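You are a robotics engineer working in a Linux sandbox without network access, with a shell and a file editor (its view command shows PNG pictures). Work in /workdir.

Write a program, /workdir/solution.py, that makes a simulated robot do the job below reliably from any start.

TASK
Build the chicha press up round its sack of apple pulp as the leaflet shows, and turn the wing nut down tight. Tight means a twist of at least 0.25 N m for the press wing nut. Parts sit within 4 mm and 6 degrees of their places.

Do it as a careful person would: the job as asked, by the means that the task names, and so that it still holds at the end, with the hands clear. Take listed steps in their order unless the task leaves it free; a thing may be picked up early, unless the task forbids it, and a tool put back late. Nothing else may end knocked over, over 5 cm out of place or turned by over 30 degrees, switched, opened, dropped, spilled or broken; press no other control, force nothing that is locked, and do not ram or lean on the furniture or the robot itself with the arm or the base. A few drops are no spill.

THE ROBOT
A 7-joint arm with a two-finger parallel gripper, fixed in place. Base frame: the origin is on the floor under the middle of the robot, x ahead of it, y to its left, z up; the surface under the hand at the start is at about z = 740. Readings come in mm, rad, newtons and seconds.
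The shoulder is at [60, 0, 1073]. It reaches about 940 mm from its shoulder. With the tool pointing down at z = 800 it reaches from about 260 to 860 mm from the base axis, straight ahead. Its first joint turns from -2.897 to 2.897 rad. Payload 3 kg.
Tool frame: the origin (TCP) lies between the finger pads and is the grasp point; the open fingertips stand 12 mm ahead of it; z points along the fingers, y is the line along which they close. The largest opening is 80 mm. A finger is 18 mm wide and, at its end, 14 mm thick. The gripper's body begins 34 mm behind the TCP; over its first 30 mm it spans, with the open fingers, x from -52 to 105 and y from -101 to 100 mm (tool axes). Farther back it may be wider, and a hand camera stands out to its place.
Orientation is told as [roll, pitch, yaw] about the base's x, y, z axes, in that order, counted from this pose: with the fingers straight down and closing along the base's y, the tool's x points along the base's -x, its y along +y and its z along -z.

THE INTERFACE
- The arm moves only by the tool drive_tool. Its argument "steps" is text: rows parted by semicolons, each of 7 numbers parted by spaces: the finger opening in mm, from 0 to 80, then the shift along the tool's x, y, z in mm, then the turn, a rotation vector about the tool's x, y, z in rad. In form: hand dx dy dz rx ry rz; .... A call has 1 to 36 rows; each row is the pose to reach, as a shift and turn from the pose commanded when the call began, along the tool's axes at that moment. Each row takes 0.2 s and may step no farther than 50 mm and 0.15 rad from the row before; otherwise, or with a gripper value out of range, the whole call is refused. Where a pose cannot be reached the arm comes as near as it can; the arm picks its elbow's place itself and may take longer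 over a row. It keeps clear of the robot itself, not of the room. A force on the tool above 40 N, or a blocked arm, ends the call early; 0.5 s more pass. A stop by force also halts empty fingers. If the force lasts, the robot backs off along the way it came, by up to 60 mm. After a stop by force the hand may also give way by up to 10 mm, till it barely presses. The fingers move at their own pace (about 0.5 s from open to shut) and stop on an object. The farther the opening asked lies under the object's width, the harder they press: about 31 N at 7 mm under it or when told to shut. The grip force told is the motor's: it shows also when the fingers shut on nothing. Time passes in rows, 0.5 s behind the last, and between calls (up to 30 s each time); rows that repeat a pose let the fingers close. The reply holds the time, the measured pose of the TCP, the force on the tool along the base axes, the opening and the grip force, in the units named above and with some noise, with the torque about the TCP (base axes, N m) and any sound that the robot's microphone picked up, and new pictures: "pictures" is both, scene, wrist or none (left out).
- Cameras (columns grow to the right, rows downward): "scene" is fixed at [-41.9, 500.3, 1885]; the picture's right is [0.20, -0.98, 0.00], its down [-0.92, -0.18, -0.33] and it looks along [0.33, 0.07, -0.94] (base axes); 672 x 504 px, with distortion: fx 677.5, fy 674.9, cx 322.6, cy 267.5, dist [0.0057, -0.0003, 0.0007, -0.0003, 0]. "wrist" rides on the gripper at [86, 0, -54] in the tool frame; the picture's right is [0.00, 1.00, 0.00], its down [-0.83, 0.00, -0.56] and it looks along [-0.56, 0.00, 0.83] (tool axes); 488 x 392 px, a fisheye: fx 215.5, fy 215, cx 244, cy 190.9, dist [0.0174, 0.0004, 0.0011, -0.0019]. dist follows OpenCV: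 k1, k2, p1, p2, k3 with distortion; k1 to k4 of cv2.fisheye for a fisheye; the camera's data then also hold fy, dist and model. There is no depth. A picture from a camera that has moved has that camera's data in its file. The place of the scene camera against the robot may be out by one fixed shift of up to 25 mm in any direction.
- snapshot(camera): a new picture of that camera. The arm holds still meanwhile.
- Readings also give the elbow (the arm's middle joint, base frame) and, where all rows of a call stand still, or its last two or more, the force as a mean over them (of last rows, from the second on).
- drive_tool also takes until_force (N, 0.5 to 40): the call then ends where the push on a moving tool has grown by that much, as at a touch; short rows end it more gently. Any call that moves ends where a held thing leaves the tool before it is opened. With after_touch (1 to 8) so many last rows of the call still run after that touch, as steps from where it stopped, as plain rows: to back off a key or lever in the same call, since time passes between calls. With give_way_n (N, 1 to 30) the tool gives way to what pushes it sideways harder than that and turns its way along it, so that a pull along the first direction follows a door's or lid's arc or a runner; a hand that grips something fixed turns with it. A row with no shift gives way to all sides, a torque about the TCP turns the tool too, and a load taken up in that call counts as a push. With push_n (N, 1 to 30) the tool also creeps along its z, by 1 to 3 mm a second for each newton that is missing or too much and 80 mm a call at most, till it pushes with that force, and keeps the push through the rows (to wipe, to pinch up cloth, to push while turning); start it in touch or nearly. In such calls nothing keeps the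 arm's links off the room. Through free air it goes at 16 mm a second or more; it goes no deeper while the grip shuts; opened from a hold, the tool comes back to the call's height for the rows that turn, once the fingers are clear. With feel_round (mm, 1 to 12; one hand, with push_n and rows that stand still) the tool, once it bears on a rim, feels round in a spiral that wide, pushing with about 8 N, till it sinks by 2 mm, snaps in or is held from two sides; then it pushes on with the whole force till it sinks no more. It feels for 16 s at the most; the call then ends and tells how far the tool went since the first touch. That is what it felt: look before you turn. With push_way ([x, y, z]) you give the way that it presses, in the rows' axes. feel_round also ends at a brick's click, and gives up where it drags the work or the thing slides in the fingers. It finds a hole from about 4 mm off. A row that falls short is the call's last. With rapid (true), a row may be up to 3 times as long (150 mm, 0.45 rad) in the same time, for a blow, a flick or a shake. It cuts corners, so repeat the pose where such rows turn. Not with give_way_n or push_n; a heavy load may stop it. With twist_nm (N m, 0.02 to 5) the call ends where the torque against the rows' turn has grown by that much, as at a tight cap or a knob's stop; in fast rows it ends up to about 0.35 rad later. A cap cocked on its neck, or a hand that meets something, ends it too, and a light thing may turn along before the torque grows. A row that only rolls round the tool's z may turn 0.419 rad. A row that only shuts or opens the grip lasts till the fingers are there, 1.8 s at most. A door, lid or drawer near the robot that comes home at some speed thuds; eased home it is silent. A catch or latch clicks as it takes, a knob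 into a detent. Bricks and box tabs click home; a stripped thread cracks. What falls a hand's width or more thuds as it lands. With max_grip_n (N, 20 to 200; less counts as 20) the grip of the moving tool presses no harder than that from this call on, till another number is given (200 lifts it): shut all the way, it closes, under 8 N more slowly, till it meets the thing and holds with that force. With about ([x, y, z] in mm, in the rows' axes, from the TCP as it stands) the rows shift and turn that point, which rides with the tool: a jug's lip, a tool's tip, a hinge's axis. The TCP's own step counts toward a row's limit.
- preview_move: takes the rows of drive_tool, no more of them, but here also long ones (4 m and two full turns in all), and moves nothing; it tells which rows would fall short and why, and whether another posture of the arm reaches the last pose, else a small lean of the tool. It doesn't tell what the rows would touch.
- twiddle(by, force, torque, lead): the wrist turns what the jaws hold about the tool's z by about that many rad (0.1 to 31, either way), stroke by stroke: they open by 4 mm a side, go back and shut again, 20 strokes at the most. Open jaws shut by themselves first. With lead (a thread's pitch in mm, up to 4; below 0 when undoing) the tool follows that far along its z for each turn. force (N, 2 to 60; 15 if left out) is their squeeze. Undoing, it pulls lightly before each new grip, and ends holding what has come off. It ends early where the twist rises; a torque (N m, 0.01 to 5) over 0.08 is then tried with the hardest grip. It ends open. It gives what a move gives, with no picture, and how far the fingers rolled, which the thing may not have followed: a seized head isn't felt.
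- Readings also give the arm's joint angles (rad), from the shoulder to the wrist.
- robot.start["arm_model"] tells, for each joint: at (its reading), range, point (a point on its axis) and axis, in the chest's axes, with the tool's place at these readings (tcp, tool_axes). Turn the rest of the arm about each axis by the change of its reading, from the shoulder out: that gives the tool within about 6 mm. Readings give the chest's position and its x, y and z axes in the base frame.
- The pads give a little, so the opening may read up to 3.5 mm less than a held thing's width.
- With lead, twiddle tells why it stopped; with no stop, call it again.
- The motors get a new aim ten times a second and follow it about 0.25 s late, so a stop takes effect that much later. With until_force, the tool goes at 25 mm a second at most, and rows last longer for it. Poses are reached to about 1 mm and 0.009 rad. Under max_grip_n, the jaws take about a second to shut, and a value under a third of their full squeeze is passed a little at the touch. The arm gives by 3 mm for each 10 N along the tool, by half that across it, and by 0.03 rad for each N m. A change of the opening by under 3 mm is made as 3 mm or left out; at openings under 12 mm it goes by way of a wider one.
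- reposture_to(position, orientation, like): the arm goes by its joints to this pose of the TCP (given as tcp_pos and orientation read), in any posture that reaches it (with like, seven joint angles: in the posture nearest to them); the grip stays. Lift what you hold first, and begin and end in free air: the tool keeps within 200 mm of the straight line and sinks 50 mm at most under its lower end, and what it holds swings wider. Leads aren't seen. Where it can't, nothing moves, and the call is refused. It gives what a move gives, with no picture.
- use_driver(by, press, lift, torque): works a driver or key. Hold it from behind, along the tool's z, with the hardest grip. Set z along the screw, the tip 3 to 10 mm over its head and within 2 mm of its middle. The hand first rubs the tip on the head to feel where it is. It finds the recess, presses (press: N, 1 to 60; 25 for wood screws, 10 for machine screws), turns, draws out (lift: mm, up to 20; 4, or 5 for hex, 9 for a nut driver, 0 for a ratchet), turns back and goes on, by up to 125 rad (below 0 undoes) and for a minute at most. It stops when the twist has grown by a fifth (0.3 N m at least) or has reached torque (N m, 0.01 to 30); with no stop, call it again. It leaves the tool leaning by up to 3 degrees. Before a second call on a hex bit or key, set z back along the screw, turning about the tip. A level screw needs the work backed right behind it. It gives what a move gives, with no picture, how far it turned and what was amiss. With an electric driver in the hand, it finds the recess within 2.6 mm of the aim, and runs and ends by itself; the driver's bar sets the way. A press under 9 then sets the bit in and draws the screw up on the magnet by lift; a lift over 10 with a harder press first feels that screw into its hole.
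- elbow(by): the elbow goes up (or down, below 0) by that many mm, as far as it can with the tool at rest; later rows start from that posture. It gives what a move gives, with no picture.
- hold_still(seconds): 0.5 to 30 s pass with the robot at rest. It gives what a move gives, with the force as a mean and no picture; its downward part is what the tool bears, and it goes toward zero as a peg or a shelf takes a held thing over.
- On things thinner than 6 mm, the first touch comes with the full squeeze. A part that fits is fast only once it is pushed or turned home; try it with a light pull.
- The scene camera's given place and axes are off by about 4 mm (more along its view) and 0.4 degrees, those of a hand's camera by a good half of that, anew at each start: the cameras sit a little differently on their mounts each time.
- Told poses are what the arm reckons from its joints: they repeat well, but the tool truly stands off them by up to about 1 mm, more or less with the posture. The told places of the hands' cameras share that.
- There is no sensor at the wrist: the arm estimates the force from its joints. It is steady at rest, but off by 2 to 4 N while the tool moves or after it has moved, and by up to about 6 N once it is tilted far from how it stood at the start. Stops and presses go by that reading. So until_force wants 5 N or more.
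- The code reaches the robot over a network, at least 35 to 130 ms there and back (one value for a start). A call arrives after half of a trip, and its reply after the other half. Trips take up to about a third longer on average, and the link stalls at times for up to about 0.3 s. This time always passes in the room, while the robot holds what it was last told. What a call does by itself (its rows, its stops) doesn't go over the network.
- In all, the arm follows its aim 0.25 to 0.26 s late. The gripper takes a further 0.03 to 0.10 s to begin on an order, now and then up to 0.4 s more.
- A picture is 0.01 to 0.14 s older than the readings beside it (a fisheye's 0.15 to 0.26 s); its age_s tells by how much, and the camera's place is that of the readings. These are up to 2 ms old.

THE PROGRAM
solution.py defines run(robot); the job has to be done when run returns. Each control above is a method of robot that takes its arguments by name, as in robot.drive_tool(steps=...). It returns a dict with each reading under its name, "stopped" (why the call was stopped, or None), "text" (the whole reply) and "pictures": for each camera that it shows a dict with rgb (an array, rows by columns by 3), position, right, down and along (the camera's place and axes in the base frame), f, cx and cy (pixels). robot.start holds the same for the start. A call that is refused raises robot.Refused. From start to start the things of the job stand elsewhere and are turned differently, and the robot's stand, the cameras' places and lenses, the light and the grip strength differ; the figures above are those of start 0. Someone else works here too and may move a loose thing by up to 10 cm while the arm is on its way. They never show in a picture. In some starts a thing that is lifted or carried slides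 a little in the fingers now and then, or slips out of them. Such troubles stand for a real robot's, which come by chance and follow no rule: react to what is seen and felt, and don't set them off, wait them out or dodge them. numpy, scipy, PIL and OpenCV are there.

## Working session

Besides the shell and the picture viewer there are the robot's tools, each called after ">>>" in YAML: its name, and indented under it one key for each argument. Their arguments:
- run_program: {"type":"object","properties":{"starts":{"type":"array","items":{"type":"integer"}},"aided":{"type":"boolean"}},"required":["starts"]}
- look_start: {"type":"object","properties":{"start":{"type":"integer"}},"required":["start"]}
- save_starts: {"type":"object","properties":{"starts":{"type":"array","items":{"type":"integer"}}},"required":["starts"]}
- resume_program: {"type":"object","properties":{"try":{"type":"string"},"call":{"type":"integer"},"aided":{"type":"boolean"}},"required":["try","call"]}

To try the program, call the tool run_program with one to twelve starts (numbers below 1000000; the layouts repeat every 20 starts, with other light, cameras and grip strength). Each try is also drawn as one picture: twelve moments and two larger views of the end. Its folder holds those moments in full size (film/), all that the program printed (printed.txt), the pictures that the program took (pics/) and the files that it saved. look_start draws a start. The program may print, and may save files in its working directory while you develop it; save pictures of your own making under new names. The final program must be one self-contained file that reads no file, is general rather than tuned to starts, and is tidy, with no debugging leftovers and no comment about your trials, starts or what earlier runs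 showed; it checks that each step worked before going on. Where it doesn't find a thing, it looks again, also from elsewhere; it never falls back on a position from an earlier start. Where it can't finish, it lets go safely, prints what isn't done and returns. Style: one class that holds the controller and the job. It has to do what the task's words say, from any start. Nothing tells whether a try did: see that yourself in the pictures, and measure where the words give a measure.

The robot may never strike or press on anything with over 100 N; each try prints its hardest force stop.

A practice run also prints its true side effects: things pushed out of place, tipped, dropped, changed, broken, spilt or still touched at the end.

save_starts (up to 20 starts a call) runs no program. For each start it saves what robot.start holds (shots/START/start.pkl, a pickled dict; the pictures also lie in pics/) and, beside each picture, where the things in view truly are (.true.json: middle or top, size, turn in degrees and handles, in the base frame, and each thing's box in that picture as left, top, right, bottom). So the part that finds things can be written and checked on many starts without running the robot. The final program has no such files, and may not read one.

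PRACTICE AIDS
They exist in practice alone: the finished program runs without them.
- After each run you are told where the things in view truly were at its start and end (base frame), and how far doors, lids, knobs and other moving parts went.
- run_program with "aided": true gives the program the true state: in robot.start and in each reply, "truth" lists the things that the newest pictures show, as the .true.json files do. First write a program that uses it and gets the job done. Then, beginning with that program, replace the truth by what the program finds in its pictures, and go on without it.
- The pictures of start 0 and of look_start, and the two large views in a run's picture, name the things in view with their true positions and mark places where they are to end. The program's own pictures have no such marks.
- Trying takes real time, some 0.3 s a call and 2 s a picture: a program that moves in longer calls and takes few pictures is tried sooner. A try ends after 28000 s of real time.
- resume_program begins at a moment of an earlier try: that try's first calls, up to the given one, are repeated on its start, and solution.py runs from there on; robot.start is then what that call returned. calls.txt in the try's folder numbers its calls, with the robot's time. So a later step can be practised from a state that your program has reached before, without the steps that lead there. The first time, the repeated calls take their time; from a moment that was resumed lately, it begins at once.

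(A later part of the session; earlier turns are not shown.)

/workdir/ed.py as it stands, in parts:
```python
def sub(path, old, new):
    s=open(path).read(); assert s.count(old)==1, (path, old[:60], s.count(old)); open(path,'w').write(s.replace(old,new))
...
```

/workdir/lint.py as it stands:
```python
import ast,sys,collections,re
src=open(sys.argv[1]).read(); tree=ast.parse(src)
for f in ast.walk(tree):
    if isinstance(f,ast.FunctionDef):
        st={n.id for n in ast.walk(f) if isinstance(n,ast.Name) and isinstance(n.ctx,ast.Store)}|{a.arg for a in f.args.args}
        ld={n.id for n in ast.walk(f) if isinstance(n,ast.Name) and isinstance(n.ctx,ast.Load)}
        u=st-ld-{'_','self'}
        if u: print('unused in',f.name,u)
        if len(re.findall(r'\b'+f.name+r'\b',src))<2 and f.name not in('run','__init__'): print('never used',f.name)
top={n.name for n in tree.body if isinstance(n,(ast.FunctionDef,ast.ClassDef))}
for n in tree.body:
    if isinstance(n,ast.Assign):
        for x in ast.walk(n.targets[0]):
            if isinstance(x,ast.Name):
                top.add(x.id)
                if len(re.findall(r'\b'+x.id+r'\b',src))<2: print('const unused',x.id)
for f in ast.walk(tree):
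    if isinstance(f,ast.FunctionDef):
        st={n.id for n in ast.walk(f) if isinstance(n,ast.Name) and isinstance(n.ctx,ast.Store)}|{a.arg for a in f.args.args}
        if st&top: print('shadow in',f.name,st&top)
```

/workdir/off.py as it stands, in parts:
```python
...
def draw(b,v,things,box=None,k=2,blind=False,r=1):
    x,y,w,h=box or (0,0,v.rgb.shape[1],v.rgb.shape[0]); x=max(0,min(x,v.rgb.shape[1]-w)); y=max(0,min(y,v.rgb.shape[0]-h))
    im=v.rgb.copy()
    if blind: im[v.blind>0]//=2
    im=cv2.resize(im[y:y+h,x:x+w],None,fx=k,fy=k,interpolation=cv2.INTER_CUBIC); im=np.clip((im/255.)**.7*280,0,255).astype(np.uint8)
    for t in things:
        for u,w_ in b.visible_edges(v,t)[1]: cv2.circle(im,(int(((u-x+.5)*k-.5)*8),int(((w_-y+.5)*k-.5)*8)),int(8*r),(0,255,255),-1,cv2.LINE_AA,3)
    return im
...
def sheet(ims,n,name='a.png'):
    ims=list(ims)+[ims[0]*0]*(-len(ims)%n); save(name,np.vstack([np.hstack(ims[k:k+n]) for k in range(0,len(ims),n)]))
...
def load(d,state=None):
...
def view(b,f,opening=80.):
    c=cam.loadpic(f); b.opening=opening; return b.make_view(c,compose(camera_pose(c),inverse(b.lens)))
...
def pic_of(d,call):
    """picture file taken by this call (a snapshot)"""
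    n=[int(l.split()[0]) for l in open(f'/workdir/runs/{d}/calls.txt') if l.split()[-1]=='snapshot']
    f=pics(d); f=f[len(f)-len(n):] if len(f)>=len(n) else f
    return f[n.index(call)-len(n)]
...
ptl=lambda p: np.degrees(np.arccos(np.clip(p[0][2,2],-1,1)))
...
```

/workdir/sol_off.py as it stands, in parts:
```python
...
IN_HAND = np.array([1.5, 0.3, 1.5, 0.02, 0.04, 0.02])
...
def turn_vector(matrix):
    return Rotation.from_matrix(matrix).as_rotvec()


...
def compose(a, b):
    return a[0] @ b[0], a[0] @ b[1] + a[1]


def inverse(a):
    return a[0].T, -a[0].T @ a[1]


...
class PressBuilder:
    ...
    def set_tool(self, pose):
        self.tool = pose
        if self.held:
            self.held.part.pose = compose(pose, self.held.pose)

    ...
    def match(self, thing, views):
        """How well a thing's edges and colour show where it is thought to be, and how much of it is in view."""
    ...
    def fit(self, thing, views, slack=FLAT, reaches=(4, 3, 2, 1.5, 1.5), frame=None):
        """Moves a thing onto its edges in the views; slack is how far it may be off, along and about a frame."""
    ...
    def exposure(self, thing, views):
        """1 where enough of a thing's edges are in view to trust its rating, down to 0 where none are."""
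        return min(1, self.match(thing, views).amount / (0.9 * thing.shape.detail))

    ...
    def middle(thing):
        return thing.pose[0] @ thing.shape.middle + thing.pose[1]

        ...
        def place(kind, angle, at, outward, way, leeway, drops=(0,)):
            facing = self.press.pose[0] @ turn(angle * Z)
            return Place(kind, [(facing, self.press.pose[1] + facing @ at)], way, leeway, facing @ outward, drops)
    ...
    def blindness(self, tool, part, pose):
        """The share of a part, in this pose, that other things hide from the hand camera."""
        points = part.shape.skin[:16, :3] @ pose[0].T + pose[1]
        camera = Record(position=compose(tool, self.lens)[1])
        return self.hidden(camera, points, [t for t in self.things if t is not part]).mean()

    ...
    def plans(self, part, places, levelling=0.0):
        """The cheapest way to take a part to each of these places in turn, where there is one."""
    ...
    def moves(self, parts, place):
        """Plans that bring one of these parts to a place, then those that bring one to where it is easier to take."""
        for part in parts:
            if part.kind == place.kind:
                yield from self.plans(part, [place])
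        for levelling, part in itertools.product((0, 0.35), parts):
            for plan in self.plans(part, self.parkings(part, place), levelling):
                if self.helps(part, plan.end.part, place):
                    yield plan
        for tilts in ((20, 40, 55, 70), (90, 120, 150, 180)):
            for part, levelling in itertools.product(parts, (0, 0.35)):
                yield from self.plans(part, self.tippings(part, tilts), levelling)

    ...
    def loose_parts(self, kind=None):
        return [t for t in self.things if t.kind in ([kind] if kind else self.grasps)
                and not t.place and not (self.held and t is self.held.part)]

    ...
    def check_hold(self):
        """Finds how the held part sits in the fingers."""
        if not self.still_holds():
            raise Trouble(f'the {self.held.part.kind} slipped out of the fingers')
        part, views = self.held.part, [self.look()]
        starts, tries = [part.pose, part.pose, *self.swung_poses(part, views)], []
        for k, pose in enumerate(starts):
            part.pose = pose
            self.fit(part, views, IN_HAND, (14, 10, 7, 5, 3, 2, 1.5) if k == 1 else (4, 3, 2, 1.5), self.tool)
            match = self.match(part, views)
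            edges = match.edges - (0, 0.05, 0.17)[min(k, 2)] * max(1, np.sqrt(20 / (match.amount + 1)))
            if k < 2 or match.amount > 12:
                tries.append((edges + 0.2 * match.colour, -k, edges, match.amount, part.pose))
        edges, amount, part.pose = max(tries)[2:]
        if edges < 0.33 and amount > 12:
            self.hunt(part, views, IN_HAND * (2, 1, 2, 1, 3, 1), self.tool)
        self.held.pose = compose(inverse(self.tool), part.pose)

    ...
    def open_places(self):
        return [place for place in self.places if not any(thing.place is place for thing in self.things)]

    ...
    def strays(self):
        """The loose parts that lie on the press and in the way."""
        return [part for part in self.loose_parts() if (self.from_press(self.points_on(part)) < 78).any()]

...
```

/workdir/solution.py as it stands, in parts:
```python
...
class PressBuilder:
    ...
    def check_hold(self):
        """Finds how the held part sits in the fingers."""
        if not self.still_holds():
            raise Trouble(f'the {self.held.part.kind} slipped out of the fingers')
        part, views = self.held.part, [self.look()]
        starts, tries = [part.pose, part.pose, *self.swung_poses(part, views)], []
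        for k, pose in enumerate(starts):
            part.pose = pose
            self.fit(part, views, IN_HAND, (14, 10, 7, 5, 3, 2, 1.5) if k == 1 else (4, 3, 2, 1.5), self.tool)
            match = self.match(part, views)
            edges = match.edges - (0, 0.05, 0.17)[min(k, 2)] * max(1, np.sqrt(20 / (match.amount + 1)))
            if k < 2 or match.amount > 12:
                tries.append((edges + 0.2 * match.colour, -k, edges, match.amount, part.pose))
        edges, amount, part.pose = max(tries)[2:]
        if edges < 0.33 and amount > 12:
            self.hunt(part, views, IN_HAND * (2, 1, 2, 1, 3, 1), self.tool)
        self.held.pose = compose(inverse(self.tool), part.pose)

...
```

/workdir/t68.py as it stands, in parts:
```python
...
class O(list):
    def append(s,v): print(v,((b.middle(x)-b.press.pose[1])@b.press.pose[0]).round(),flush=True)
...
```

```bash
cd /workdir && sed -n 420,530p src/50_job.py; cat t72.py; cat ed.py build.sh off.py lg.sh
```

```text
            other for part in parts for other in self.lying_on(part)]

    def neighbours(self, parts):
        """The other loose parts near these, the nearest first."""
        def distance(other):
            return min(np.linalg.norm(self.middle(other) - self.middle(part)) for part in parts)
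        return sorted((other for other in self.loose_parts() if 0 < distance(other) < 170), key=distance)

    def attempt(self, place):
        """Brings a part to a place, or at least to where it is easier to take."""
        sideways = turn(self.posture(*self.tool).joints[0] * Z) @ Y
        if abs((self.reply['elbow'] - self.shoulder) @ sideways) > 60 or abs(self.joints[2]) > 1.8:
            self.rest_arm()
        self.clear_doubts()
        self.look_for(place.kind)
        if place not in self.open_places()[:1]:
            return
        parts = self.candidates(place)
        plan = next(self.moves(parts, place), None)
        if plan is None:
            shove = next(filter(None, (self.plan_shove(part, place) for part in parts)), None)
            if not shove or not shove.frees and place.tries % 2:
                plan = next(self.moves(self.neighbours(parts), place), None)
            if shove and not plan:
                return self.shove(shove)
        if plan is None:
            self.jams.clear()
            raise Trouble(f'the {parts[0].kind} can be neither taken nor pushed free')
        self.pick(plan)
        if not self.put(plan.place):
            self.set_aside(place)
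        elif plan.place is place:
            plan.part.place = place
            self.check_seats(plan.part)

    def recover(self, place):
        """After a mishap, gets the hand free and empty, and takes stock again."""
        point = np.r_[self.tool[1][:2], TABLE + 30]
        self.mishaps.append(self.tool)
        if self.held and not self.still_holds():
            self.forget(self.held.part)
            self.held = None
        self.back_off()
        if self.held:
            self.set_aside(place)
        self.rest_arm()
        if self.from_press(point) < 170:
            self.survey_press()
        self.inspect(point, 220)

    def rest_arm(self):
        """Gives the arm its usual posture, high above the table; by its joints where the tool can't lead it there."""
        goal = self.vantage(self.tool[1], np.clip(self.to_polar(self.tool, self.joints[6])[5], -1.5, 3))
        try:
            self.travel(goal)
        except Trouble:
            self.drive([shifted(self.tool, (TABLE + LOOKOUT + 90 - self.tool[1][2]) * Z)], 14)
            if self.tool[1][2] < TABLE + LOOKOUT:
                raise
            self.reposture(shifted(goal, 90 * Z), self.posture(*shifted(goal, 90 * Z)).joints)
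        self.straighten()

    def assemble(self):
        """Fills the places in their order, whatever comes in between, till the nut is on its thread; gives the nut."""
        upset = False
        while self.places[-1] in self.open_places():
            place = self.open_places()[0]
            if place.tries == 40:
                raise Failure(f'a {place.kind} could not be put in its place')
            place.limit = AWKWARD + (0 if place.kind == 'nut' else 2 * place.tries)
            place.tries += 1
            try:
                (self.recover if upset else self.attempt)(place)
                upset = False
            except self.setbacks as trouble:
                print(f'Trying again: {trouble}.')
                upset = True
        return next(part for part in self.things if part.place is self.places[-1])

    def withdraw(self):
        """Sets down what is still held, and takes the hand clear."""
        if self.held and self.still_holds():
            with contextlib.suppress(*self.setbacks):
                self.back_off()
                self.set_aside(self.open_places()[0])
        if self.held:
            self.drive([shifted(self.tool, (TABLE - self.tool[1][2]) * Z)], 5, until_force=7)
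            self.let_go(self.opening + 10)
        if self.tool[1][2] < TABLE + LOOKOUT - 5:
            self.back_off()

    def build(self):
        try:
            views = self.locate_press() + self.tour(0.5)
            self.calibrate(views)
            self.take_stock(views)
            self.places = self.lay_out()
            self.tighten(self.assemble())
        except (Failure, *self.setbacks) as trouble:
            left = ', '.join(place.kind for place in self.open_places()) if self.places else 'all'
            print(f'Giving up: {trouble}.\nNot done: the wing nut is not tight. Parts not in place: {left or "none"}.')
        else:
            amiss = {thing.kind for thing in self.open_places() + self.unseated(self.press_views(), 1)} - {'nut'}
            verdict = f'Not in place: {", ".join(amiss)}' if amiss else 'All parts are in place'
            print(f'The wing nut is tight. {verdict}.')
        with contextlib.suppress(*self.setbacks):
            self.withdraw()


def run(robot):
    PressBuilder(robot).build()
from off import *
d='037_start175'; b=load(d,'0157'); x=min(b.loose_parts('stave'),key=lambda t:np.linalg.norm(b.middle(t)-(597.9,632.6,797.5)))
pl=b.open_places()[0]; pl.limit=14; p=next(b.plans(x,[pl])); print(p.cost,p.grasp.width,p.grasp.pose)
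b.held=Record(part=x,pose=inverse(p.grasp.pose),width=11); ims=[]
for c in (168,172,174,178,183,187):
    v=view(b,pic_of(d,c),10.6); b.set_tool(v.tool); b.look=lambda: v; st=b.held.pose
    b.check_hold(); m=b.match(x,[v]); print(c,compose(b.held.pose,inverse(st))[1],np.degrees(turn_vector(b.held.pose[0]@st[0].T)),m.edges,m.amount,b.middle(x),ptl(x.pose))
    ims.append(draw(b,v,[x],(170,150,150,130),4))
sheet(ims,3)
def sub(path, old, new):
    s=open(path).read(); assert s.count(old)==1, (path, old[:60], s.count(old)); open(path,'w').write(s.replace(old,new))
def cut(path, start, end, new):
    s=open(path).read(); assert s.count(start)==1,(start,s.count(start)); i=s.index(start); j=s.index(end,i+1) if end else len(s); open(path,'w').write(s[:i]+new+s[j:])
H,A,V,S,P,U,J=['/workdir/src/'+n+'.py' for n in '00_head 10_arm 20_vision 30_search 40_plan 45_survey 50_job'.split()]
cat src/*.py > ${1:-solution.py}
import subprocess,importlib,sys
import os
if not os.environ.get('NOBUILD'): subprocess.run(['bash','/workdir/build.sh','/workdir/sol_off.py'],cwd='/workdir')
import sol_off as S
from sol_off import *
import cam,pickle,glob,time
from cam import save
np.set_printoptions(precision=2,suppress=True,linewidth=170)
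SH=S.shapes()
def blank():
    b=object.__new__(S.PressBuilder); b.shapes=SH; b.held=None; b.lens=(np.array([[0,1,0],[-.827,0,-.5623],[-.5623,0,.827]]).T,np.array([85.8,0,-53.9])); b.opening=80.; b.mount=np.zeros(6); b.white=np.array([-.04,-.05]); b.things=[]; b.mishaps=[]; b.nooks=[]; b.jams=[]; b.phantoms=[]; b.views=[]; b.random=np.random.default_rng(0); return b
def tool_of(c):
    A=cam.axes(c); M=np.array([[0,1,0],[-.827,0,-.5623],[-.5623,0,.827]]); R=A.T@M
    return R,np.array(c['position'])-R@[85.8,0,-53.9]
def views_of(b,d): return [b.make_view(c,tool_of(c)) for c in (cam.loadpic(f) for f in sorted(glob.glob(f'/workdir/runs/{d}/pics/*wrist.png')))]
def draw(b,v,things,box=None,k=2,blind=False,r=1):
    x,y,w,h=box or (0,0,v.rgb.shape[1],v.rgb.shape[0]); x=max(0,min(x,v.rgb.shape[1]-w)); y=max(0,min(y,v.rgb.shape[0]-h))
    im=v.rgb.copy()
    if blind: im[v.blind>0]//=2
    im=cv2.resize(im[y:y+h,x:x+w],None,fx=k,fy=k,interpolation=cv2.INTER_CUBIC); im=np.clip((im/255.)**.7*280,0,255).astype(np.uint8)
    for t in things:
        for u,w_ in b.visible_edges(v,t)[1]: cv2.circle(im,(int(((u-x+.5)*k-.5)*8),int(((w_-y+.5)*k-.5)*8)),int(8*r),(0,255,255),-1,cv2.LINE_AA,3)
    return im
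def zoom(b,v,t,w=130,h=100,k=4):
    u=b.project(v,t.shape.cloud.mean(0)@t.pose[0].T+t.pose[1]).astype(int); return draw(b,v,[t],(u[0]-w//2,u[1]-h//2,w,h),k)
def sheet(ims,n,name='a.png'):
    ims=list(ims)+[ims[0]*0]*(-len(ims)%n); save(name,np.vstack([np.hstack(ims[k:k+n]) for k in range(0,len(ims),n)]))
KIND={'oak stave':'stave','press block':'block','half plate':'plate','iron hoop':'hoop','thrust washer':'washer','press wing nut':'nut'}
def true_things(b,T):
    out=[]
    for t in T:
        k=KIND.get(t['name'])
        if not k or t['tilt']: continue
        R=turn(np.radians(t['yaw'])*Z); c=np.array(t['centre'],float); z=t['foot_top_z'][0]
        c[2]=z+{'stave':57.5,'block':22.5,'washer':6}.get(k,0)
        if k=='plate': c-=R@Y*28
        out.append(b.thing(k,(R,c)))
    return out
def survey_dir(i):
    return '005_start17' if i==17 else sorted(d.split('/')[-1] for d in glob.glob(f'/workdir/runs/01[01]_start{i}'))[-1]
def survey(i):
    b=blank(); s=cam.start(i); b.shoulder=np.array([60,0,1073.]); b.roll_range=[-3.648,2.077]; b.views=views_of(b,survey_dir(i)); b.balance_white(b.views[1:4],b.views[2].tool[1]); 
    for v in b.views: b.update_view(v)
    return b
GR=S.grasps()
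def scene(i):
    """true upright parts + detected rest"""
    b=blank(); b.grasps=GR; b.shoulder=np.array([60,0,1073.]); b.roll_range=[-3.648,2.077]
    _,T=pickle.load(open(f'/workdir/v/s{i}.pkl','rb')); tr=cam.truth(i); b.things=true_things(b,tr)
    for k,p in T:
        x=b.thing(k,p)
        if k in('press','rack','leaflet','nut') or k=='stave' and abs(p[0][2,2])<.95: b.things.append(x)
        if k=='press': b.press=x
    b.seen_on_table=[b.middle(t)[:2] for t in b.things if t.kind!='leaflet']; b.places=b.lay_out()
    return b
def load(d,state=None):
    f=sorted(glob.glob(f'/workdir/runs/{d}/state_*.pkl')); f=f[0] if state is None else (f[state] if isinstance(state,int) else glob.glob(f'/workdir/runs/{d}/*_{state}.pkl')[0])
    st=pickle.load(open(f,'rb')); b=blank(); b.grasps=GR
    b.mount,b.white,b.lens,b.shoulder,b.roll_range,b.seen_on_table=st['mount'],st['white'],st['lens'],st['shoulder'],st['roll_range'],st['seen']
    for k,p,pl,sc in st['things']:
        if k=='washer' and not st.get('v'): p=p[0],p[1]+6*p[0][:,2]
        t=b.thing(k,p); t.place,t.score,t.doubtful=pl,sc,False; b.things.append(t)
        if k=='press': b.press=t
    b.places=b.lay_out()
    for t in b.things: t.place=min((q for q in b.places if q.kind==t.kind),key=lambda q:b.misfit(t,q)) if t.place else None
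    return b
def pics(d): return sorted(glob.glob(f'/workdir/runs/{d}/pics/*wrist.png'),key=lambda f:int(f.split('/')[-1].split('_')[0]))
def view(b,f,opening=80.):
    c=cam.loadpic(f); b.opening=opening; return b.make_view(c,compose(camera_pose(c),inverse(b.lens)))
def top(b,size=260,k=.75,label=''):
    P=b.press.pose; n=int(2*size*k); im=np.full((n,n,3),235,np.uint8)
    col=dict(press=(200,60,60),rack=(200,200,150),stave=(210,140,20),block=(120,50,20),plate=(230,190,60),hoop=(50,50,50),washer=(90,120,200),nut=(255,0,120),leaflet=(180,180,180))
    f=lambda p:(int(n/2+p[1]*k),int(n/2+p[0]*k))
    pts=[(p[2],f(p),col[t.kind]) for t in b.things for p in ((t.shape.cloud@t.pose[0].T+t.pose[1])-P[1])@P[0]]
    for z,q,c in sorted(pts): cv2.circle(im,q,2,tuple(int(x*(1-z/400)) for x in c),-1)
    s=(b.shoulder-P[1])@P[0]; cv2.line(im,f(unit(s*[1,1,0])*200),f(unit(s*[1,1,0])*260),(0,160,0),2); cv2.putText(im,label,(5,20),0,.6,(0,0,0),2); cv2.rectangle(im,(0,0),(n-1,n-1),(0,0,0))
    return im
def pic_of(d,call):
    """picture file taken by this call (a snapshot)"""
    n=[int(l.split()[0]) for l in open(f'/workdir/runs/{d}/calls.txt') if l.split()[-1]=='snapshot']
    f=pics(d); f=f[len(f)-len(n):] if len(f)>=len(n) else f
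    return f[n.index(call)-len(n)]
from scipy.spatial import ConvexHull
_HULL={}
def hull_com(kind):
    if kind not in _HULL:
        f=SH[kind]; g=np.random.default_rng(0).uniform(f.cloud.min(0),f.cloud.max(0),(200000,3)); g=g[np.min([gap_to(s,g) for s in f.solids],0)<0]
        c=np.vstack([outline(s,1.5)[0][:,:3] for s in f.solids]); _HULL[kind]=c[ConvexHull(c).vertices]-g.mean(0),g.mean(0)
    return _HULL[kind]
def topple(kind,pose):
    """quasi-static rest on the table"""
    h,com=hull_com(kind); R=pose[0]; at=R@com+pose[1]; rg=np.random.default_rng(0)
    for step in (.03,)*120+(.01,)*30+(.002,)*40+(.0004,)*30:
        a=rg.uniform(0,6.3)+np.arange(48)*np.pi/24; T=np.concatenate([[R],turn(step*np.c_[np.cos(a),np.sin(a),0*a])@R]); R=T[(-(T[:,2]@h.T).min(1)).argmin()]
    k=abs(R[2]).argmax()
    if abs(R[2,k])>.9995: R=turn(np.cross(R[:,k]*np.sign(R[2,k]),Z))@R
    return R,np.r_[(at-R@com)[:2],TABLE-(h@R[2]).min()-R[2]@com]
tl=lambda p: np.degrees(np.arccos(min(1,-p[0][2,2])))
ptl=lambda p: np.degrees(np.arccos(np.clip(p[0][2,2],-1,1)))
def ladder(b,pl,out,n_max=6):
    b.take_stock=b.tour=lambda *k:None
    for n in range(n_max):
        parts=b.candidates(pl); pl.limit=AWKWARD+(0 if pl.kind=='nut' else 2*n)
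        if not parts: out.append(pl.kind+':none'); return False
        t1=time.time(); p=next(b.moves(parts,pl),None)
        if p is None:
            s=next(filter(None,(b.plan_shove(x,pl) for x in parts)),None)
            if not s or not s.frees and n%2: p=next(b.moves(b.neighbours(parts),pl),None)
            if s and not p:
                x=s.part; out.append('%s %s(%s tilt %d %.0fs)'%(x.kind,'DRAG' if s.contact[0] else 'SHOVE',(s.shift@b.press.pose[0])[:2].round(),tl(s.start),time.time()-t1)); b.nooks.append(b.middle(x)); x.pose=shifted(x.pose,s.shift); continue
        if p is None: x=parts[0]; out.append(x.kind+' STUCK'); x.pose=pl.poses[0]; x.place=pl; return False
        x=p.part; x.pose=p.end.part
        if p.place is pl:
            x.place=pl; out.append('%s%.0f(t%d w%d d%.0f)'%(pl.kind[0],p.cost,tl(p.end.tool),p.grasp.width,p.end.drop) if p.cost>8 or n else 'f' if p.grasp.width==11 else '%.0f'%p.end.drop); return True
        lv='L' if p.start.opening-p.grasp.width>14 else ''
        if p.place.tilted:
            x.pose=topple(x.kind,x.pose); out.append('%s TIP%s(%.0f w%d t%d,%d %d->%d %.0fs)'%(x.kind,lv,p.cost,p.grasp.width,tl(p.start.tool),tl(p.end.tool),ptl(p.end.part),ptl(x.pose),time.time()-t1))
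        else: out.append('%s PARK%s(%.0f w%d t%d,%d z%.0f %.0fs)'%(x.kind,lv,p.cost,p.grasp.width,tl(p.start.tool),tl(p.end.tool),abs(x.pose[0][2,2]),time.time()-t1))
    out.append('LOOP'); x.pose=pl.poses[0]; x.place=pl
    return False
grep -n "" runs/$1/log.txt | grep -v "seat fit [a-z]* True\|track \[\|posture\|hold \[\|held at\|   open \|nut spin\|wings off\|examine\|as much as was ask\|rested" | cut -c1-${2:-200}
```

```bash
cd /workdir && cat src/20_vision.py
```

```text
    # ------------------------------------------------------------------ pictures

    def make_view(self, picture, tool=None):
        """A picture made ready for fitting: colour classes and the directions of its edges."""
        rgb = np.asarray(picture['rgb'], np.uint8)
        view = Record(told=camera_pose(picture), rgb=rgb, tool=tool,
                      focal=np.array([picture['f'], picture.get('fy', picture['f'])]), opening=self.opening,
                      centre=np.array([picture['cx'], picture['cy']]), dist=np.array(picture.get('dist', [0] * 5)),
                      fisheye=picture.get('model') == 'fisheye')
        soft = np.log(cv2.GaussianBlur(rgb.astype(np.float32), (0, 0), 0.7) + 12)
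        dx, dy = (cv2.Sobel(soft, cv2.CV_32F, *d, scale=0.125) for d in ((1, 0), (0, 1)))
        tensor = cv2.GaussianBlur(np.dstack([(dx * dx - dy * dy).sum(2), 2 * (dx * dy).sum(2),
                                             (dx * dx + dy * dy).sum(2)]), (0, 0), 0.8)
        view.depth = np.broadcast_to(np.uint16(FAR), rgb.shape[:2])
        view.flow = (127 * tensor[..., :2] / (tensor[..., 2:] + 0.035 ** 2)).astype(np.int8)
        self.update_view(view)
        return view

    def aim(self, views):
        """Corrects the told poses of the hand camera by its calibration."""
        for view in views:
            view.axes, view.position = view.told[0].T, view.told[1]
            if view.tool is not None:
                view.position = view.position + self.mount[:3] @ view.axes
                view.axes = turn(self.mount[3:]).T @ view.axes

    def update_view(self, view):
        """Applies the camera's calibration and white balance, and masks the hand."""
        self.aim([view])
        tint = self.tints(view) - self.white
        chroma = tint.sum(2)
        hue = tint[..., 1] / np.maximum(chroma, 1e-3)
        view.colours = (np.select([hue > 0.5, hue > 0.2], [WOOD, BROWN], RED) * (chroma > 0.27)).astype(np.uint8)
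        view.blind = np.zeros(chroma.shape, np.uint8)
        if view.tool is not None:
            rows, columns = np.indices(chroma.shape)
            view.blind[np.hypot(columns - view.centre[0], rows - view.centre[1]) > 236] = 1
            for s in hand_solids(view.opening)[:6]:
                points = corners([solid(s.low - 0.5, s.high + 0.5)])
                pixels = self.project(view, points @ view.tool[0].T + view.tool[1])
                cv2.fillConvexPoly(view.blind, cv2.convexHull(np.rint(pixels).astype(np.int32)), 1)
            body = np.c_[np.full(15, 19.0), np.linspace(-101, 101, 15), np.full(15, -32.0)]
            rim = np.vstack([self.project(view, body @ view.tool[0].T + view.tool[1]), [[600, 500], [-100, 500]]])
            cv2.fillPoly(view.blind, [np.rint(rim).astype(np.int32)], 1)
        view.blind[:2] = view.blind[-2:] = view.blind[:, :2] = view.blind[:, -2:] = 1

    @staticmethod
    def tints(view):
        """Log ratios of red to green and of green to blue."""
        return -np.diff(np.log(cv2.GaussianBlur(view.rgb.astype(np.float32), (0, 0), 0.8) + 4), axis=2)

    @staticmethod
    def project(view, points):
        q = (points - view.position) @ view.axes.T
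        k = view.dist
        if view.fisheye:
            r = np.hypot(q[..., 0], q[..., 1]) + 1e-9
            angle = np.arctan2(r, q[..., 2])
            square = np.minimum(angle * angle, 2.5)
            scale = angle * (1 + square * (k[0] + square * (k[1] + square * (k[2] + square * k[3])))) / r
        else:
            scale = 1 / np.maximum(q[..., 2], 1.0)
            scale = scale * (1 + k[0] * (q[..., 0] ** 2 + q[..., 1] ** 2) * scale ** 2)
        return q[..., :2] * scale[..., None] * view.focal + view.centre

    @staticmethod
    def pixel_index(view, pixels):
        height, width = view.blind.shape
        return (np.clip(pixels[..., 1] + 0.5, 0, height - 1).astype(int),
                np.clip(pixels[..., 0] + 0.5, 0, width - 1).astype(int))

    @staticmethod
    def depths(view, rays, things):
        """How far rays from the camera go till they meet one of these things."""
        depths = np.full(rays.shape[:-1], np.inf)
        for thing in things:
            axes, origin = thing.pose
            offset = origin - view.position
            near = offset @ offset - (rays @ offset) ** 2 < thing.shape.size ** 2
            if near.any():
                local = rays[near] @ axes
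                depths[near] = np.min([depths[near]] + [ray_to(s, -offset @ axes, local) for s in thing.shape.bulk], 0)
        return depths

    def hidden(self, view, points, things):
        rays = points - view.position
        return self.depths(view, unit(rays), things) < np.linalg.norm(rays, axis=-1) - 1.5

    @staticmethod
    def rays(view, pixels):
        """The directions in which the hand camera sees these pixels."""
        flat = (pixels - view.centre) / view.focal
        angle = np.linalg.norm(flat, axis=-1, keepdims=True)
        angle = angle / (1 + view.dist[0] * angle ** 2)
        return np.concatenate([unit(flat) * np.sin(angle), np.cos(angle)], -1) @ view.axes

    def shade(self, views):
        """Gives each view a depth picture of the things that are known."""
        for view in views:
            height, width = view.blind.shape
            rays = self.rays(view, np.dstack(np.meshgrid(np.arange(0.5, width, 2), np.arange(0.5, height, 2))))
            depth = cv2.erode(np.minimum(self.depths(view, rays, self.things), FAR).astype(np.uint16), np.ones((2, 2)))
            view.depth = cv2.resize(depth, (width, height), interpolation=cv2.INTER_NEAREST)

    def nearest_views(self, views, point, count):
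        """The views that show a point best."""
        shown = [v for v in views if not v.blind[self.pixel_index(v, self.project(v, point))]]
        return sorted(shown, key=lambda v: np.linalg.norm(v.position - point))[:count]

    def colour_share(self, views, points, colour, fresh=False):
        """For each point, the share of the views in which it has this colour; fresh leaves known things out."""
        votes, weights = np.zeros(points.shape[:-1]), np.zeros(points.shape[:-1])
        for view in views:
            index = self.pixel_index(view, self.project(view, points))
            distance, depth = np.linalg.norm(points - view.position, axis=-1), view.depth[index]
            right = view.colours[index] == colour
            weight = (view.blind[index] == 0) * (distance < depth + 4) * np.clip(2.5 - distance / 260, 0.02, 1)
            if fresh:
                weight *= np.where(right & (depth < FAR), 0.1, 1)
            votes += weight * right
            weights += weight
        return votes / np.maximum(weights, 0.7 if len(views) > 1 else 0.01)

    # ------------------------------------------------------------------ fitting shapes

    def edge_samples(self, view, edges, axes, origins):
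        """Where edges show for one pose or many: points, pixels, unit normals and weights."""
        eye = np.einsum('...ij,...i->...j', axes, view.position - origins)
        first, second = (eye @ n.T > (n * edges[:, :3]).sum(1) for n in (edges[:, 6:9], edges[:, 9:12]))
        weights = np.where(first ^ second, 1.0, 0.5 * (first & (edges[:, 12] == 0)))
        back = np.swapaxes(axes, -1, -2)
        points = edges[:, :3] @ back + origins[..., None, :]
        pixels = self.project(view, points)
        along = self.project(view, points + edges[:, 3:6] @ back) - pixels
        length = np.hypot(along[..., 0], along[..., 1]) + 1e-9
        scale = view.focal[0] / np.linalg.norm(origins - view.position, axis=-1)[..., None]
        weights = weights * np.minimum(length / scale, 1) * (view.blind[self.pixel_index(view, pixels)] == 0)
        return points, pixels, along[..., ::-1] * [-1, 1] / length[..., None], weights

    def edge_match(self, view, pixels, normals):
        """1 where the picture has an edge across the normal, -1 where it has one along it."""
        flow = view.flow[self.pixel_index(view, pixels)]
        u, v = normals[..., 0], normals[..., 1]
        return (flow[..., 0] * (u * u - v * v) + flow[..., 1] * (2 * u * v)) / 127

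    def rate_poses(self, kind, axes, origins, views, samples):
        """How well each of many poses matches the edges in the views."""
        edges = self.shapes[kind].edges
        edges = edges[edges[:, 12] == 0][:samples].astype(np.float32)
        reach = 480 + self.shapes[kind].size
        totals, weights = np.zeros(len(origins)), np.full(len(origins), 0.4 * len(edges))
        for view in views:
            nearness = np.clip((reach - np.linalg.norm(origins - view.position, axis=1)) / 120, 0, 1)
            near = np.flatnonzero(nearness * (view.blind[self.pixel_index(view, self.project(view, origins))] == 0))
            for batch in np.array_split(near, 1 + len(near) * len(edges) // 30000):
                points, pixels, normals, shown = self.edge_samples(view, edges, axes[batch], origins[batch])
                distances = np.linalg.norm(points - view.position, axis=-1)
                shown *= distances < view.depth[self.pixel_index(view, pixels)] + 8
                totals[batch] += nearness[batch] * (shown * self.edge_match(view, pixels, normals)).sum(1)
                weights[batch] += nearness[batch] * shown.sum(1)
        return totals / weights

    def visible_edges(self, view, thing):
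        points, pixels, normals, weights = self.edge_samples(view, thing.shape.edges, *thing.pose)
        seen = weights > 0.15
        seen[seen] = ~self.hidden(view, points[seen], [thing] + [t for t in self.things if t is not thing])
        return points[seen], pixels[seen], normals[seen], weights[seen]

    def match(self, thing, views):
        """How well a thing's edges and colour show where it is thought to be, and how much of it is in view."""
        total = weight = coloured = faces = 0.0
        skin = thing.shape.skin[:150]
        points, outward = skin[:, :3] @ thing.pose[0].T + thing.pose[1], skin[:, 3:] @ thing.pose[0].T
        for view in views:
            _, pixels, normals, weights = self.visible_edges(view, thing)
            total += weights @ self.edge_match(view, pixels, normals)
            weight += weights.sum()
            index = self.pixel_index(view, self.project(view, points))
            facing = np.maximum((unit(view.position - points) * outward).sum(1), 0) * (view.blind[index] == 0)
            facing *= ~self.hidden(view, points, [thing] + [t for t in self.things if t is not thing])
            coloured += facing @ (view.colours[index] == thing.shape.colour)
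            faces += facing.sum()
        return Record(edges=total / (weight + 2), colour=coloured / (faces + 1e-6), amount=weight)

    @staticmethod
    def find_edges(view, pixels, normals, reach):
        """The offset, in pixels along each normal, of the likeliest edge, and that edge's strength."""
        steps = np.arange(-reach - 1.5, reach + 1.6, 0.5)
        spots = pixels[:, None] + steps[:, None] * normals[:, None]
        image, side = view.rgb.astype(np.float32), (normals[:, ::-1] * [-1, 1])[:, None]
        profile = sum(cv2.remap(image, (spots + k * side).astype(np.float32), None, cv2.INTER_CUBIC,
                                borderMode=cv2.BORDER_REPLICATE) for k in (-1.2, 0, 1.2)) / 3
        slope = np.linalg.norm(profile[:, 2:] - profile[:, :-2], axis=2)
        before, here, after = slope[:, :-2], slope[:, 1:-1], slope[:, 2:]
        contrast = here / (profile[:, 2:-2].mean(2) + 25) * (here >= before) * (here > after)
        merit = np.sqrt(np.minimum(contrast, 0.5)) * np.exp(-(steps[2:-2] / reach) ** 2)
        best = np.arange(len(pixels)), merit.argmax(1)
        fine = 0.25 * (before - after)[best] / np.minimum((before - 2 * here + after)[best], -1e-6)
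        return steps[2:-2][best[1]] + np.clip(fine, -0.3, 0.3), contrast[best]

    def finger_edges(self, view):
        edges = np.array([edge for a, b in FINGER_EDGES for edge in line(a, b, X, X, 2)])
        ends = np.array([edges[:, :3], edges[:, :3] + edges[:, 3:6]]) + view.opening / 2 * Y
        points, ahead = np.hstack([ends, ends * (1, -1, 1)]) @ view.tool[0].T + view.tool[1]
        pixels = self.project(view, points)
        return points, pixels, unit(self.project(view, ahead) - pixels)[:, ::-1] * [-1, 1], np.full(len(points), 0.5)

    def edge_equations(self, view, samples, reach, pivot):
        """Linear equations for a thing's shift and turn, and for those of the camera on its mount."""
        points, pixels, normals, weights = samples
        if not len(points):
            return np.zeros((0, 12)), np.zeros(0), np.zeros(0)
        offsets, contrast = self.find_edges(view, pixels, normals, reach)
        moves = [(self.project(view, points + 0.1 * axis) - pixels) / 0.1 for axis in (X, Y, Z)]
        slope = np.stack([(move * normals).sum(1) for move in moves], 1)
        rows = np.hstack([slope, np.cross(points - pivot, slope),
                          -slope @ view.axes.T, -np.cross(points - view.position, slope) @ view.axes.T])
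        return rows, offsets, weights * np.clip(contrast / 0.08 - 0.4, 0, 1)

    def fit(self, thing, views, slack=FLAT, reaches=(4, 3, 2, 1.5, 1.5), frame=None):
        """Moves a thing onto its edges in the views; slack is how far it may be off, along and about a frame."""
        axes, pivot = frame or (np.eye(3), self.middle(thing))
        basis, moved = np.kron(np.eye(2), axes) * slack, np.zeros(6)
        for reach in reaches:
            equations = [self.edge_equations(view, self.visible_edges(view, thing), reach, pivot) for view in views]
            rows, offsets, weights = map(np.concatenate, zip(*equations))
            step = solve(rows[:, :6] @ basis, offsets, weights, reach, np.full(6, 0.5), moved)
            moved += step
            shift, spin = np.split(basis @ step, 2)
            thing.pose = turn(spin) @ thing.pose[0], turn(spin) @ (thing.pose[1] - pivot) + pivot + shift

    def hunt(self, thing, views, slack, frame=None):
        """Fits a thing that may be far off, starting from many poses about its own, and gives its rating."""
        axes, pivot = frame or (np.eye(3), self.middle(thing))
        first, tries = thing.pose, []
        for k in range(30):
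            shift, spin = np.split(np.kron(np.eye(2), axes) @ (self.random.normal(size=6) * slack * np.sqrt(k / 10)), 2)
            thing.pose = compose((turn(spin), pivot + shift), shifted(first, -pivot))
            self.fit(thing, views, slack, (12, 8, 5, 3, 2, 1.5) if k else (5, 3, 2, 1.5), frame)
            tries.append((self.rating(thing, views) + 0.05 * (k == 0), -k, thing.pose))
        thing.pose = max(tries)[2]
        return self.rating(thing, views)

    def fit_mount(self, views):
        """Fits the hand camera's place on its mount to the fingers and the press; tells how well both then match."""
        press, prior = self.press, np.r_[0.01, 0.01, 10, (0.5 / MOUNT) ** 2]
        for reach in (8, 6, 5, 4, 3, 3, 2, 2, 1.5):
            self.aim(views)
            equations = []
            for view in views:
                rows, offsets, weights = self.edge_equations(view, self.finger_edges(view), reach, press.pose[1])
                equations += [(rows * (np.arange(12) > 5), offsets, weights),
                              self.edge_equations(view, self.visible_edges(view, press), reach, press.pose[1])]
            rows, offsets, weights = map(np.concatenate, zip(*equations))
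            step = solve(np.delete(rows, [2, 3, 4], 1), offsets, weights, reach, prior, np.r_[0, 0, 0, self.mount])
            press.pose = turn(step[2] * Z) @ press.pose[0], press.pose[1] + (*step[:2], 0)
            self.mount = self.mount + step[3:]
        self.aim(views)
        fingers = np.mean([self.edge_match(view, *self.finger_edges(view)[1:3]) for view in views])
        return fingers + self.match(press, views).edges

    def calibrate(self, views):
        """Keeps the best of many fits of the mount."""
        near = [view for view in views if np.linalg.norm(view.position - self.press.pose[1]) < 450]
        first, tries = self.press.pose, []
        for k in range(12):
            self.mount, self.press.pose = self.random.normal(size=6) * MOUNT * min(k / 4, 1), first
            tries.append((self.fit_mount(near), k, self.mount, self.press.pose))
        self.mount, self.press.pose = max(tries)[2:]
        for view in views:
            self.update_view(view)

    def thing(self, kind, pose):
        return Record(kind=kind, shape=self.shapes[kind], pose=pose, place=None, doubtful=False, score=1.0)

    def balance_white(self, views, centre):
        """Takes the table's colour as neutral."""
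        points = self.grid(centre, 250, 10) + TABLE * Z
        tints = np.vstack([self.tints(v)[self.pixel_index(v, self.project(v, points))][
            v.blind[self.pixel_index(v, self.project(v, points))] == 0] for v in views])
        self.white = np.median(tints[tints.sum(1) < np.percentile(tints.sum(1), 20) + 0.12], 0)
        for view in views:
            self.update_view(view)

    @staticmethod
    def grid(centre, radius, step):
        """Points at height zero that cover a disc."""
        ticks = np.arange(-(radius // step), radius // step + 1) * step
        offsets = np.array([(x, y, 0.0) for x in ticks for y in ticks if x * x + y * y <= radius * radius])
        return offsets + np.array([centre[0], centre[1], 0.0])
```

```bash
cd /workdir && export OMP_NUM_THREADS=1 OPENBLAS_NUM_THREADS=1 && grep -n "IN_HAND\|^FREE\|^FLAT" src/*.py && grep -n "def exposure" -A12 src/*.py && python t72.py
```

```text
src/00_head.py:48:FLAT = np.array([10, 10, 0, 0, 0, 0.2])
src/00_head.py:49:FREE = np.array([4, 4, 4, 0.08, 0.08, 0.08])
src/00_head.py:51:IN_HAND = np.array([1.5, 0.3, 1.5, 0.02, 0.04, 0.02])
src/50_job.py:96:            self.fit(part, views, IN_HAND, (14, 10, 7, 5, 3, 2, 1.5) if k == 1 else (4, 3, 2, 1.5), self.tool)
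src/50_job.py:103:            self.hunt(part, views, IN_HAND * (2, 1, 2, 1, 3, 1), self.tool)
src/30_search.py:216:    def exposure(self, thing, views):
src/30_search.py-217-        """1 where enough of a thing's edges are in view to trust its rating, down to 0 where none are."""
src/30_search.py-218-        return min(1, self.match(thing, views).amount / (0.9 * thing.shape.detail))
src/30_search.py-219-
src/30_search.py-220-    def is_real(self, thing, views):
src/30_search.py-221-        """Whether a thing has room, rests on something, and hides what lies behind it."""
src/30_search.py-222-        height = self.points_on(thing)[:, 2].min() - TABLE
src/30_search.py-223-        gap = min(height, self.clearance(thing.shape, thing.pose, self.cloud([thing])))
src/30_search.py-224-        return gap < 7 and not self.overlaps(thing) and self.shows_through(thing, views) < thing.score - 0.12
src/30_search.py-225-
src/30_search.py-226-    def refit(self, thing, views):
src/30_search.py-227-        """Fits a thing with all its freedoms; one that rests flat on the table is kept flat."""
src/30_search.py-228-        if thing.kind in ('leaflet', 'rack'):
9.518268016018288 11 (array([[-0.71,  0.  ,  0.71],
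       [ 0.  ,  1.  ,  0.  ],
       [-0.71,  0.  , -0.71]]), array([-5.66,  0.  , 57.16]))
168 [-0.79  0.03 -0.72] [-0.12 -0.92  0.2 ] 0.8314994775523723 32.50196381152585 [599.   573.69 848.68] 0.907094124085022
172 [ 0.22 -0.02 -0.08] [-0.04 -0.1  -0.08] 0.7539329000025932 32.46335664516709 [386.48 387.55 889.25] 0.23631753457011948
174 [ 0.91 -0.01  0.25] [-0.12  3.77  0.09] 0.7578050595730271 19.481950959921075 [430.97 361.28 875.01] 3.616521239676314
178 [0.35 0.04 0.  ] [0.06 1.21 0.09] 0.6812986502452687 18.554460282308515 [428.42 359.35 869.81] 1.25904499213964
183 [ 0.52 -0.01  0.02] [-0.09  1.34  0.06] 0.7568014647654743 17.624229188374045 [427.26 359.76 868.68] 1.1319389886993263
187 [-0.04  0.02  0.01] [ 0.23 -0.01 -0.17] 0.715446944488458 17.625713840679236 [427.74 357.09 868.73] 0.24537228515537518
```

```bash
cd /workdir && export OMP_NUM_THREADS=1 OPENBLAS_NUM_THREADS=1 && cat > t74.py <<'E'
from off import *
d='037_start175'; b=load(d,'0157'); x=min(b.loose_parts('stave'),key=lambda t:np.linalg.norm(b.middle(t)-(597.9,632.6,797.5)))
pl=b.open_places()[0]; pl.limit=14; p=next(b.plans(x,[pl]))
b.held=Record(part=x,pose=inverse(p.grasp.pose),width=11); ims=[]
for c in (168,172,174,178,183,187):
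    v=view(b,pic_of(d,c),10.6); b.set_tool(v.tool); b.look=lambda: v; st=b.held.pose
    print('blind',b.blindness(b.tool,x,x.pose),'exposure',b.exposure(x,[v]))
    b.check_hold(); m=b.match(x,[v]); print(c,compose(b.held.pose,inverse(st))[1],np.degrees(turn_vector(b.held.pose[0]@st[0].T)),m.edges,m.amount,b.middle(x),ptl(x.pose))
E
python t74.py
```

```text
blind 0.0 exposure 0.34770590269075563
168 [-0.79  0.03 -0.72] [-0.12 -0.92  0.2 ] 0.8314994775523723 32.50196381152585 [599.   573.69 848.68] 0.907094124085022
blind 0.0 exposure 0.3472432031145972
172 [ 0.22 -0.02 -0.08] [-0.04 -0.1  -0.08] 0.7539329000025932 32.46335664516709 [386.48 387.55 889.25] 0.23631753457011948
blind 0.5625 exposure 0.2054780308217759
174 [ 0.91 -0.01  0.25] [-0.12  3.77  0.09] 0.7578050595730271 19.481950959921075 [430.97 361.28 875.01] 3.616521239676314
blind 0.5 exposure 0.19745674102479555
178 [0.35 0.04 0.  ] [0.06 1.21 0.09] 0.6812986502452687 18.554460282308515 [428.42 359.35 869.81] 1.25904499213964
blind 0.5 exposure 0.1875476525887686
183 [ 0.52 -0.01  0.02] [-0.09  1.34  0.06] 0.7568014647654743 17.624229188374045 [427.26 359.76 868.68] 1.1319389886993263
blind 0.75 exposure 0.17810122916423904
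187 [-0.04  0.02  0.01] [ 0.23 -0.01 -0.17] 0.715446944488458 17.625713840679236 [427.74 357.09 868.73] 0.24537228515537518
```

```bash
cd /workdir && export OMP_NUM_THREADS=1 OPENBLAS_NUM_THREADS=1 && python - <<'E'
from ed import *
sub(J,"""        for k, pose in enumerate(starts):
            part.pose = pose
            self.fit(part, views, IN_HAND, (14, 10, 7, 5, 3, 2, 1.5) if k == 1 else (4, 3, 2, 1.5), self.tool)
""","""        half_hidden = self.blindness(self.tool, part, part.pose) > 0.3
        for k, pose in enumerate(starts):
            part.pose, slack = pose, IN_HAND / (4 if half_hidden and k == 0 else 1)
            self.fit(part, views, slack, (14, 10, 7, 5, 3, 2, 1.5) if k == 1 else (4, 3, 2, 1.5), self.tool)
""")
sub(P,"""            if part.kind == place.kind:
                yield from self.plans(part, [place])
""","""            if part.kind == place.kind and all(stray is part for stray in self.strays()):
                yield from self.plans(part, [place])
""")
E
python t74.py
```

```text
blind 0.0 exposure 0.34770590269075563
168 [-0.79  0.03 -0.72] [-0.12 -0.92  0.2 ] 0.8314994775523723 32.50196381152585 [599.   573.69 848.68] 0.907094124085022
blind 0.0 exposure 0.3472432031145972
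172 [ 0.22 -0.02 -0.08] [-0.04 -0.1  -0.08] 0.7539329000025932 32.46335664516709 [386.48 387.55 889.25] 0.23631753457011948
blind 0.5625 exposure 0.2054780308217759
174 [ 0.91 -0.01  0.25] [-0.12  3.77  0.09] 0.7578050595730271 19.481950959921075 [430.97 361.28 875.01] 3.616521239676314
blind 0.5 exposure 0.19745674102479555
178 [0.35 0.04 0.01] [0.07 1.21 0.1 ] 0.6812910507165452 18.554883747544473 [428.41 359.35 869.81] 1.2621452793589734
blind 0.5 exposure 0.18755217679000777
183 [ 0.02 -0.    0.02] [-0.03 -0.02  0.01] 0.7509232261598805 17.552406822308928 [426.21 358.43 869.16] 0.48551221888913054
blind 0.75 exposure 0.17741186314761914
187 [ 0.   -0.01 -0.01] [ 0.11  0.02 -0.17] 0.7221073320489375 17.55424396691069 [426.78 355.8  869.21] 1.185586141508989
```

```bash
cd /workdir && export OMP_NUM_THREADS=1 OPENBLAS_NUM_THREADS=1 && cat > t75.py <<'E'
from off import *
d='037_start175'; b=load(d,'0157'); x=min(b.loose_parts('stave'),key=lambda t:np.linalg.norm(b.middle(t)-(597.9,632.6,797.5)))
pl=b.open_places()[0]; pl.limit=14; p=next(b.plans(x,[pl]))
b.held=Record(part=x,pose=inverse(p.grasp.pose),width=11); ims=[]
for c in (168,172,174,178,183,187):
    v=view(b,pic_of(d,c),10.6); b.set_tool(v.tool); b.look=lambda: v; st=b.held.pose
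    if c<174: b.check_hold(); continue
    p0=x.pose
    for sl,re in ((IN_HAND/100,(1.5,)),(IN_HAND/4,(4,3,2,1.5)),(IN_HAND,(4,3,2,1.5)),(IN_HAND,(14,10,7,5,3,2,1.5))):
        x.pose=p0; b.fit(x,[v],sl,re,b.tool); m=b.match(x,[v]); print(c,np.degrees(turn_vector(x.pose[0]@p0[0].T)),x.pose[1]-p0[1],round(m.edges,3),round(m.colour,2),round(m.amount,1))
        if c==174: ims.append(draw(b,v,[x],(170,150,150,130),4))
    x.pose=p0
sheet(ims,2)
E
python t75.py; grep -n "def save" -A4 cam.py
```

```text
174 [0. 0. 0.] [-0.  0. -0.] 0.687 1.0 19.2
174 [-0.02  0.05  0.01] [-0.06 -0.03 -0.02] 0.688 1.0 19.2
174 [ 0.02  0.06 -0.01] [-0.15 -0.11 -0.01] 0.689 1.0 19.2
174 [ 2.96 -2.33  0.02] [ 2.57  3.31 -1.07] 0.758 0.92 19.5
178 [-0.  0.  0.] [-0. -0.  0.] 0.656 1.0 18.2
178 [-0.07  0.1  -0.  ] [-0.11 -0.09  0.03] 0.67 1.0 18.2
178 [-0.1   0.11  0.01] [-0.13 -0.13  0.04] 0.67 1.0 18.2
178 [-0.09  0.1  -0.01] [-0.13 -0.13  0.04] 0.67 1.0 18.2
183 [0. 0. 0.] [-0.  0. -0.] 0.707 1.0 17.2
183 [-0.18  0.22  0.01] [-0.25 -0.22  0.08] 0.739 1.0 17.2
183 [-0.25  0.29  0.02] [-0.33 -0.32  0.12] 0.739 1.0 17.2
183 [-0.25  0.29  0.02] [-0.33 -0.32  0.12] 0.739 1.0 17.2
187 [0. 0. 0.] [-0.  0. -0.] 0.723 1.0 17.2
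187 [0.02 0.3  0.01] [-0.32 -0.01  0.05] 0.732 1.0 17.2
187 [-0.4   0.7  -0.01] [-0.78 -0.51  0.3 ] 0.757 1.0 17.2
187 [-0.4   0.7  -0.01] [-0.78 -0.51  0.3 ] 0.757 1.0 17.2
49:def save(n,im): cv2.imwrite('/workdir/v/'+n,np.ascontiguousarray(im[:,:,::-1]) if im.ndim==3 else im)
```

```bash
cd /workdir && export OMP_NUM_THREADS=1 OPENBLAS_NUM_THREADS=1 && python - <<'E'
from ed import *
sub(J,"""        half_hidden = self.blindness(self.tool, part, part.pose) > 0.3
        for k, pose in enumerate(starts):
            part.pose, slack = pose, IN_HAND / (4 if half_hidden and k == 0 else 1)
            self.fit(part, views, slack, (14, 10, 7, 5, 3, 2, 1.5) if k == 1 else (4, 3, 2, 1.5), self.tool)
""","""        handicaps = 0, 0.05 + 0.12 * self.blindness(self.tool, part, part.pose), 0.17
        for k, pose in enumerate(starts):
            part.pose = pose
            self.fit(part, views, IN_HAND, (14, 10, 7, 5, 3, 2, 1.5) if k == 1 else (4, 3, 2, 1.5), self.tool)
""")
sub(J,"(0, 0.05, 0.17)[min(k, 2)]","handicaps[min(k, 2)]")
E
python t74.py; bash build.sh; python lint.py solution.py; awk 'length>120' solution.py | wc -l; cp -r src src_bak11
```

```text
blind 0.0 exposure 0.34770590269075563
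168 [-0.79  0.03 -0.72] [-0.12 -0.92  0.2 ] 0.8314994775523723 32.50196381152585 [599.   573.69 848.68] 0.907094124085022
blind 0.0 exposure 0.3472432031145972
172 [ 0.22 -0.02 -0.08] [-0.04 -0.1  -0.08] 0.7539329000025932 32.46335664516709 [386.48 387.55 889.25] 0.23631753457011948
blind 0.5625 exposure 0.2054780308217759
174 [-0.1   0.01  0.11] [ 0.05 -0.02 -0.04] 0.6891694149256496 19.235864584263343 [428.26 357.87 876.06] 0.18875903772940741
blind 0.5 exposure 0.1948276130797404
178 [-0.03 -0.   -0.02] [-0.04 -0.06  0.  ] 0.6735671579220007 18.233312049978824 [424.85 354.79 871.55] 3.833653106071096
blind 0.5 exposure 0.18411658173053755
183 [-0.05 -0.    0.03] [ 0.01 -0.23 -0.05] 0.728272245385891 17.217957545019864 [422.47 353.75 871.14] 5.581302104841104
blind 0.625 exposure 0.18395253787414687
187 [-0.13 -0.01 -0.01] [ 0.17 -0.36 -0.18] 0.7574621542392355 17.196481460481536 [422.75 350.81 871.46] 6.841356737279817
0
```

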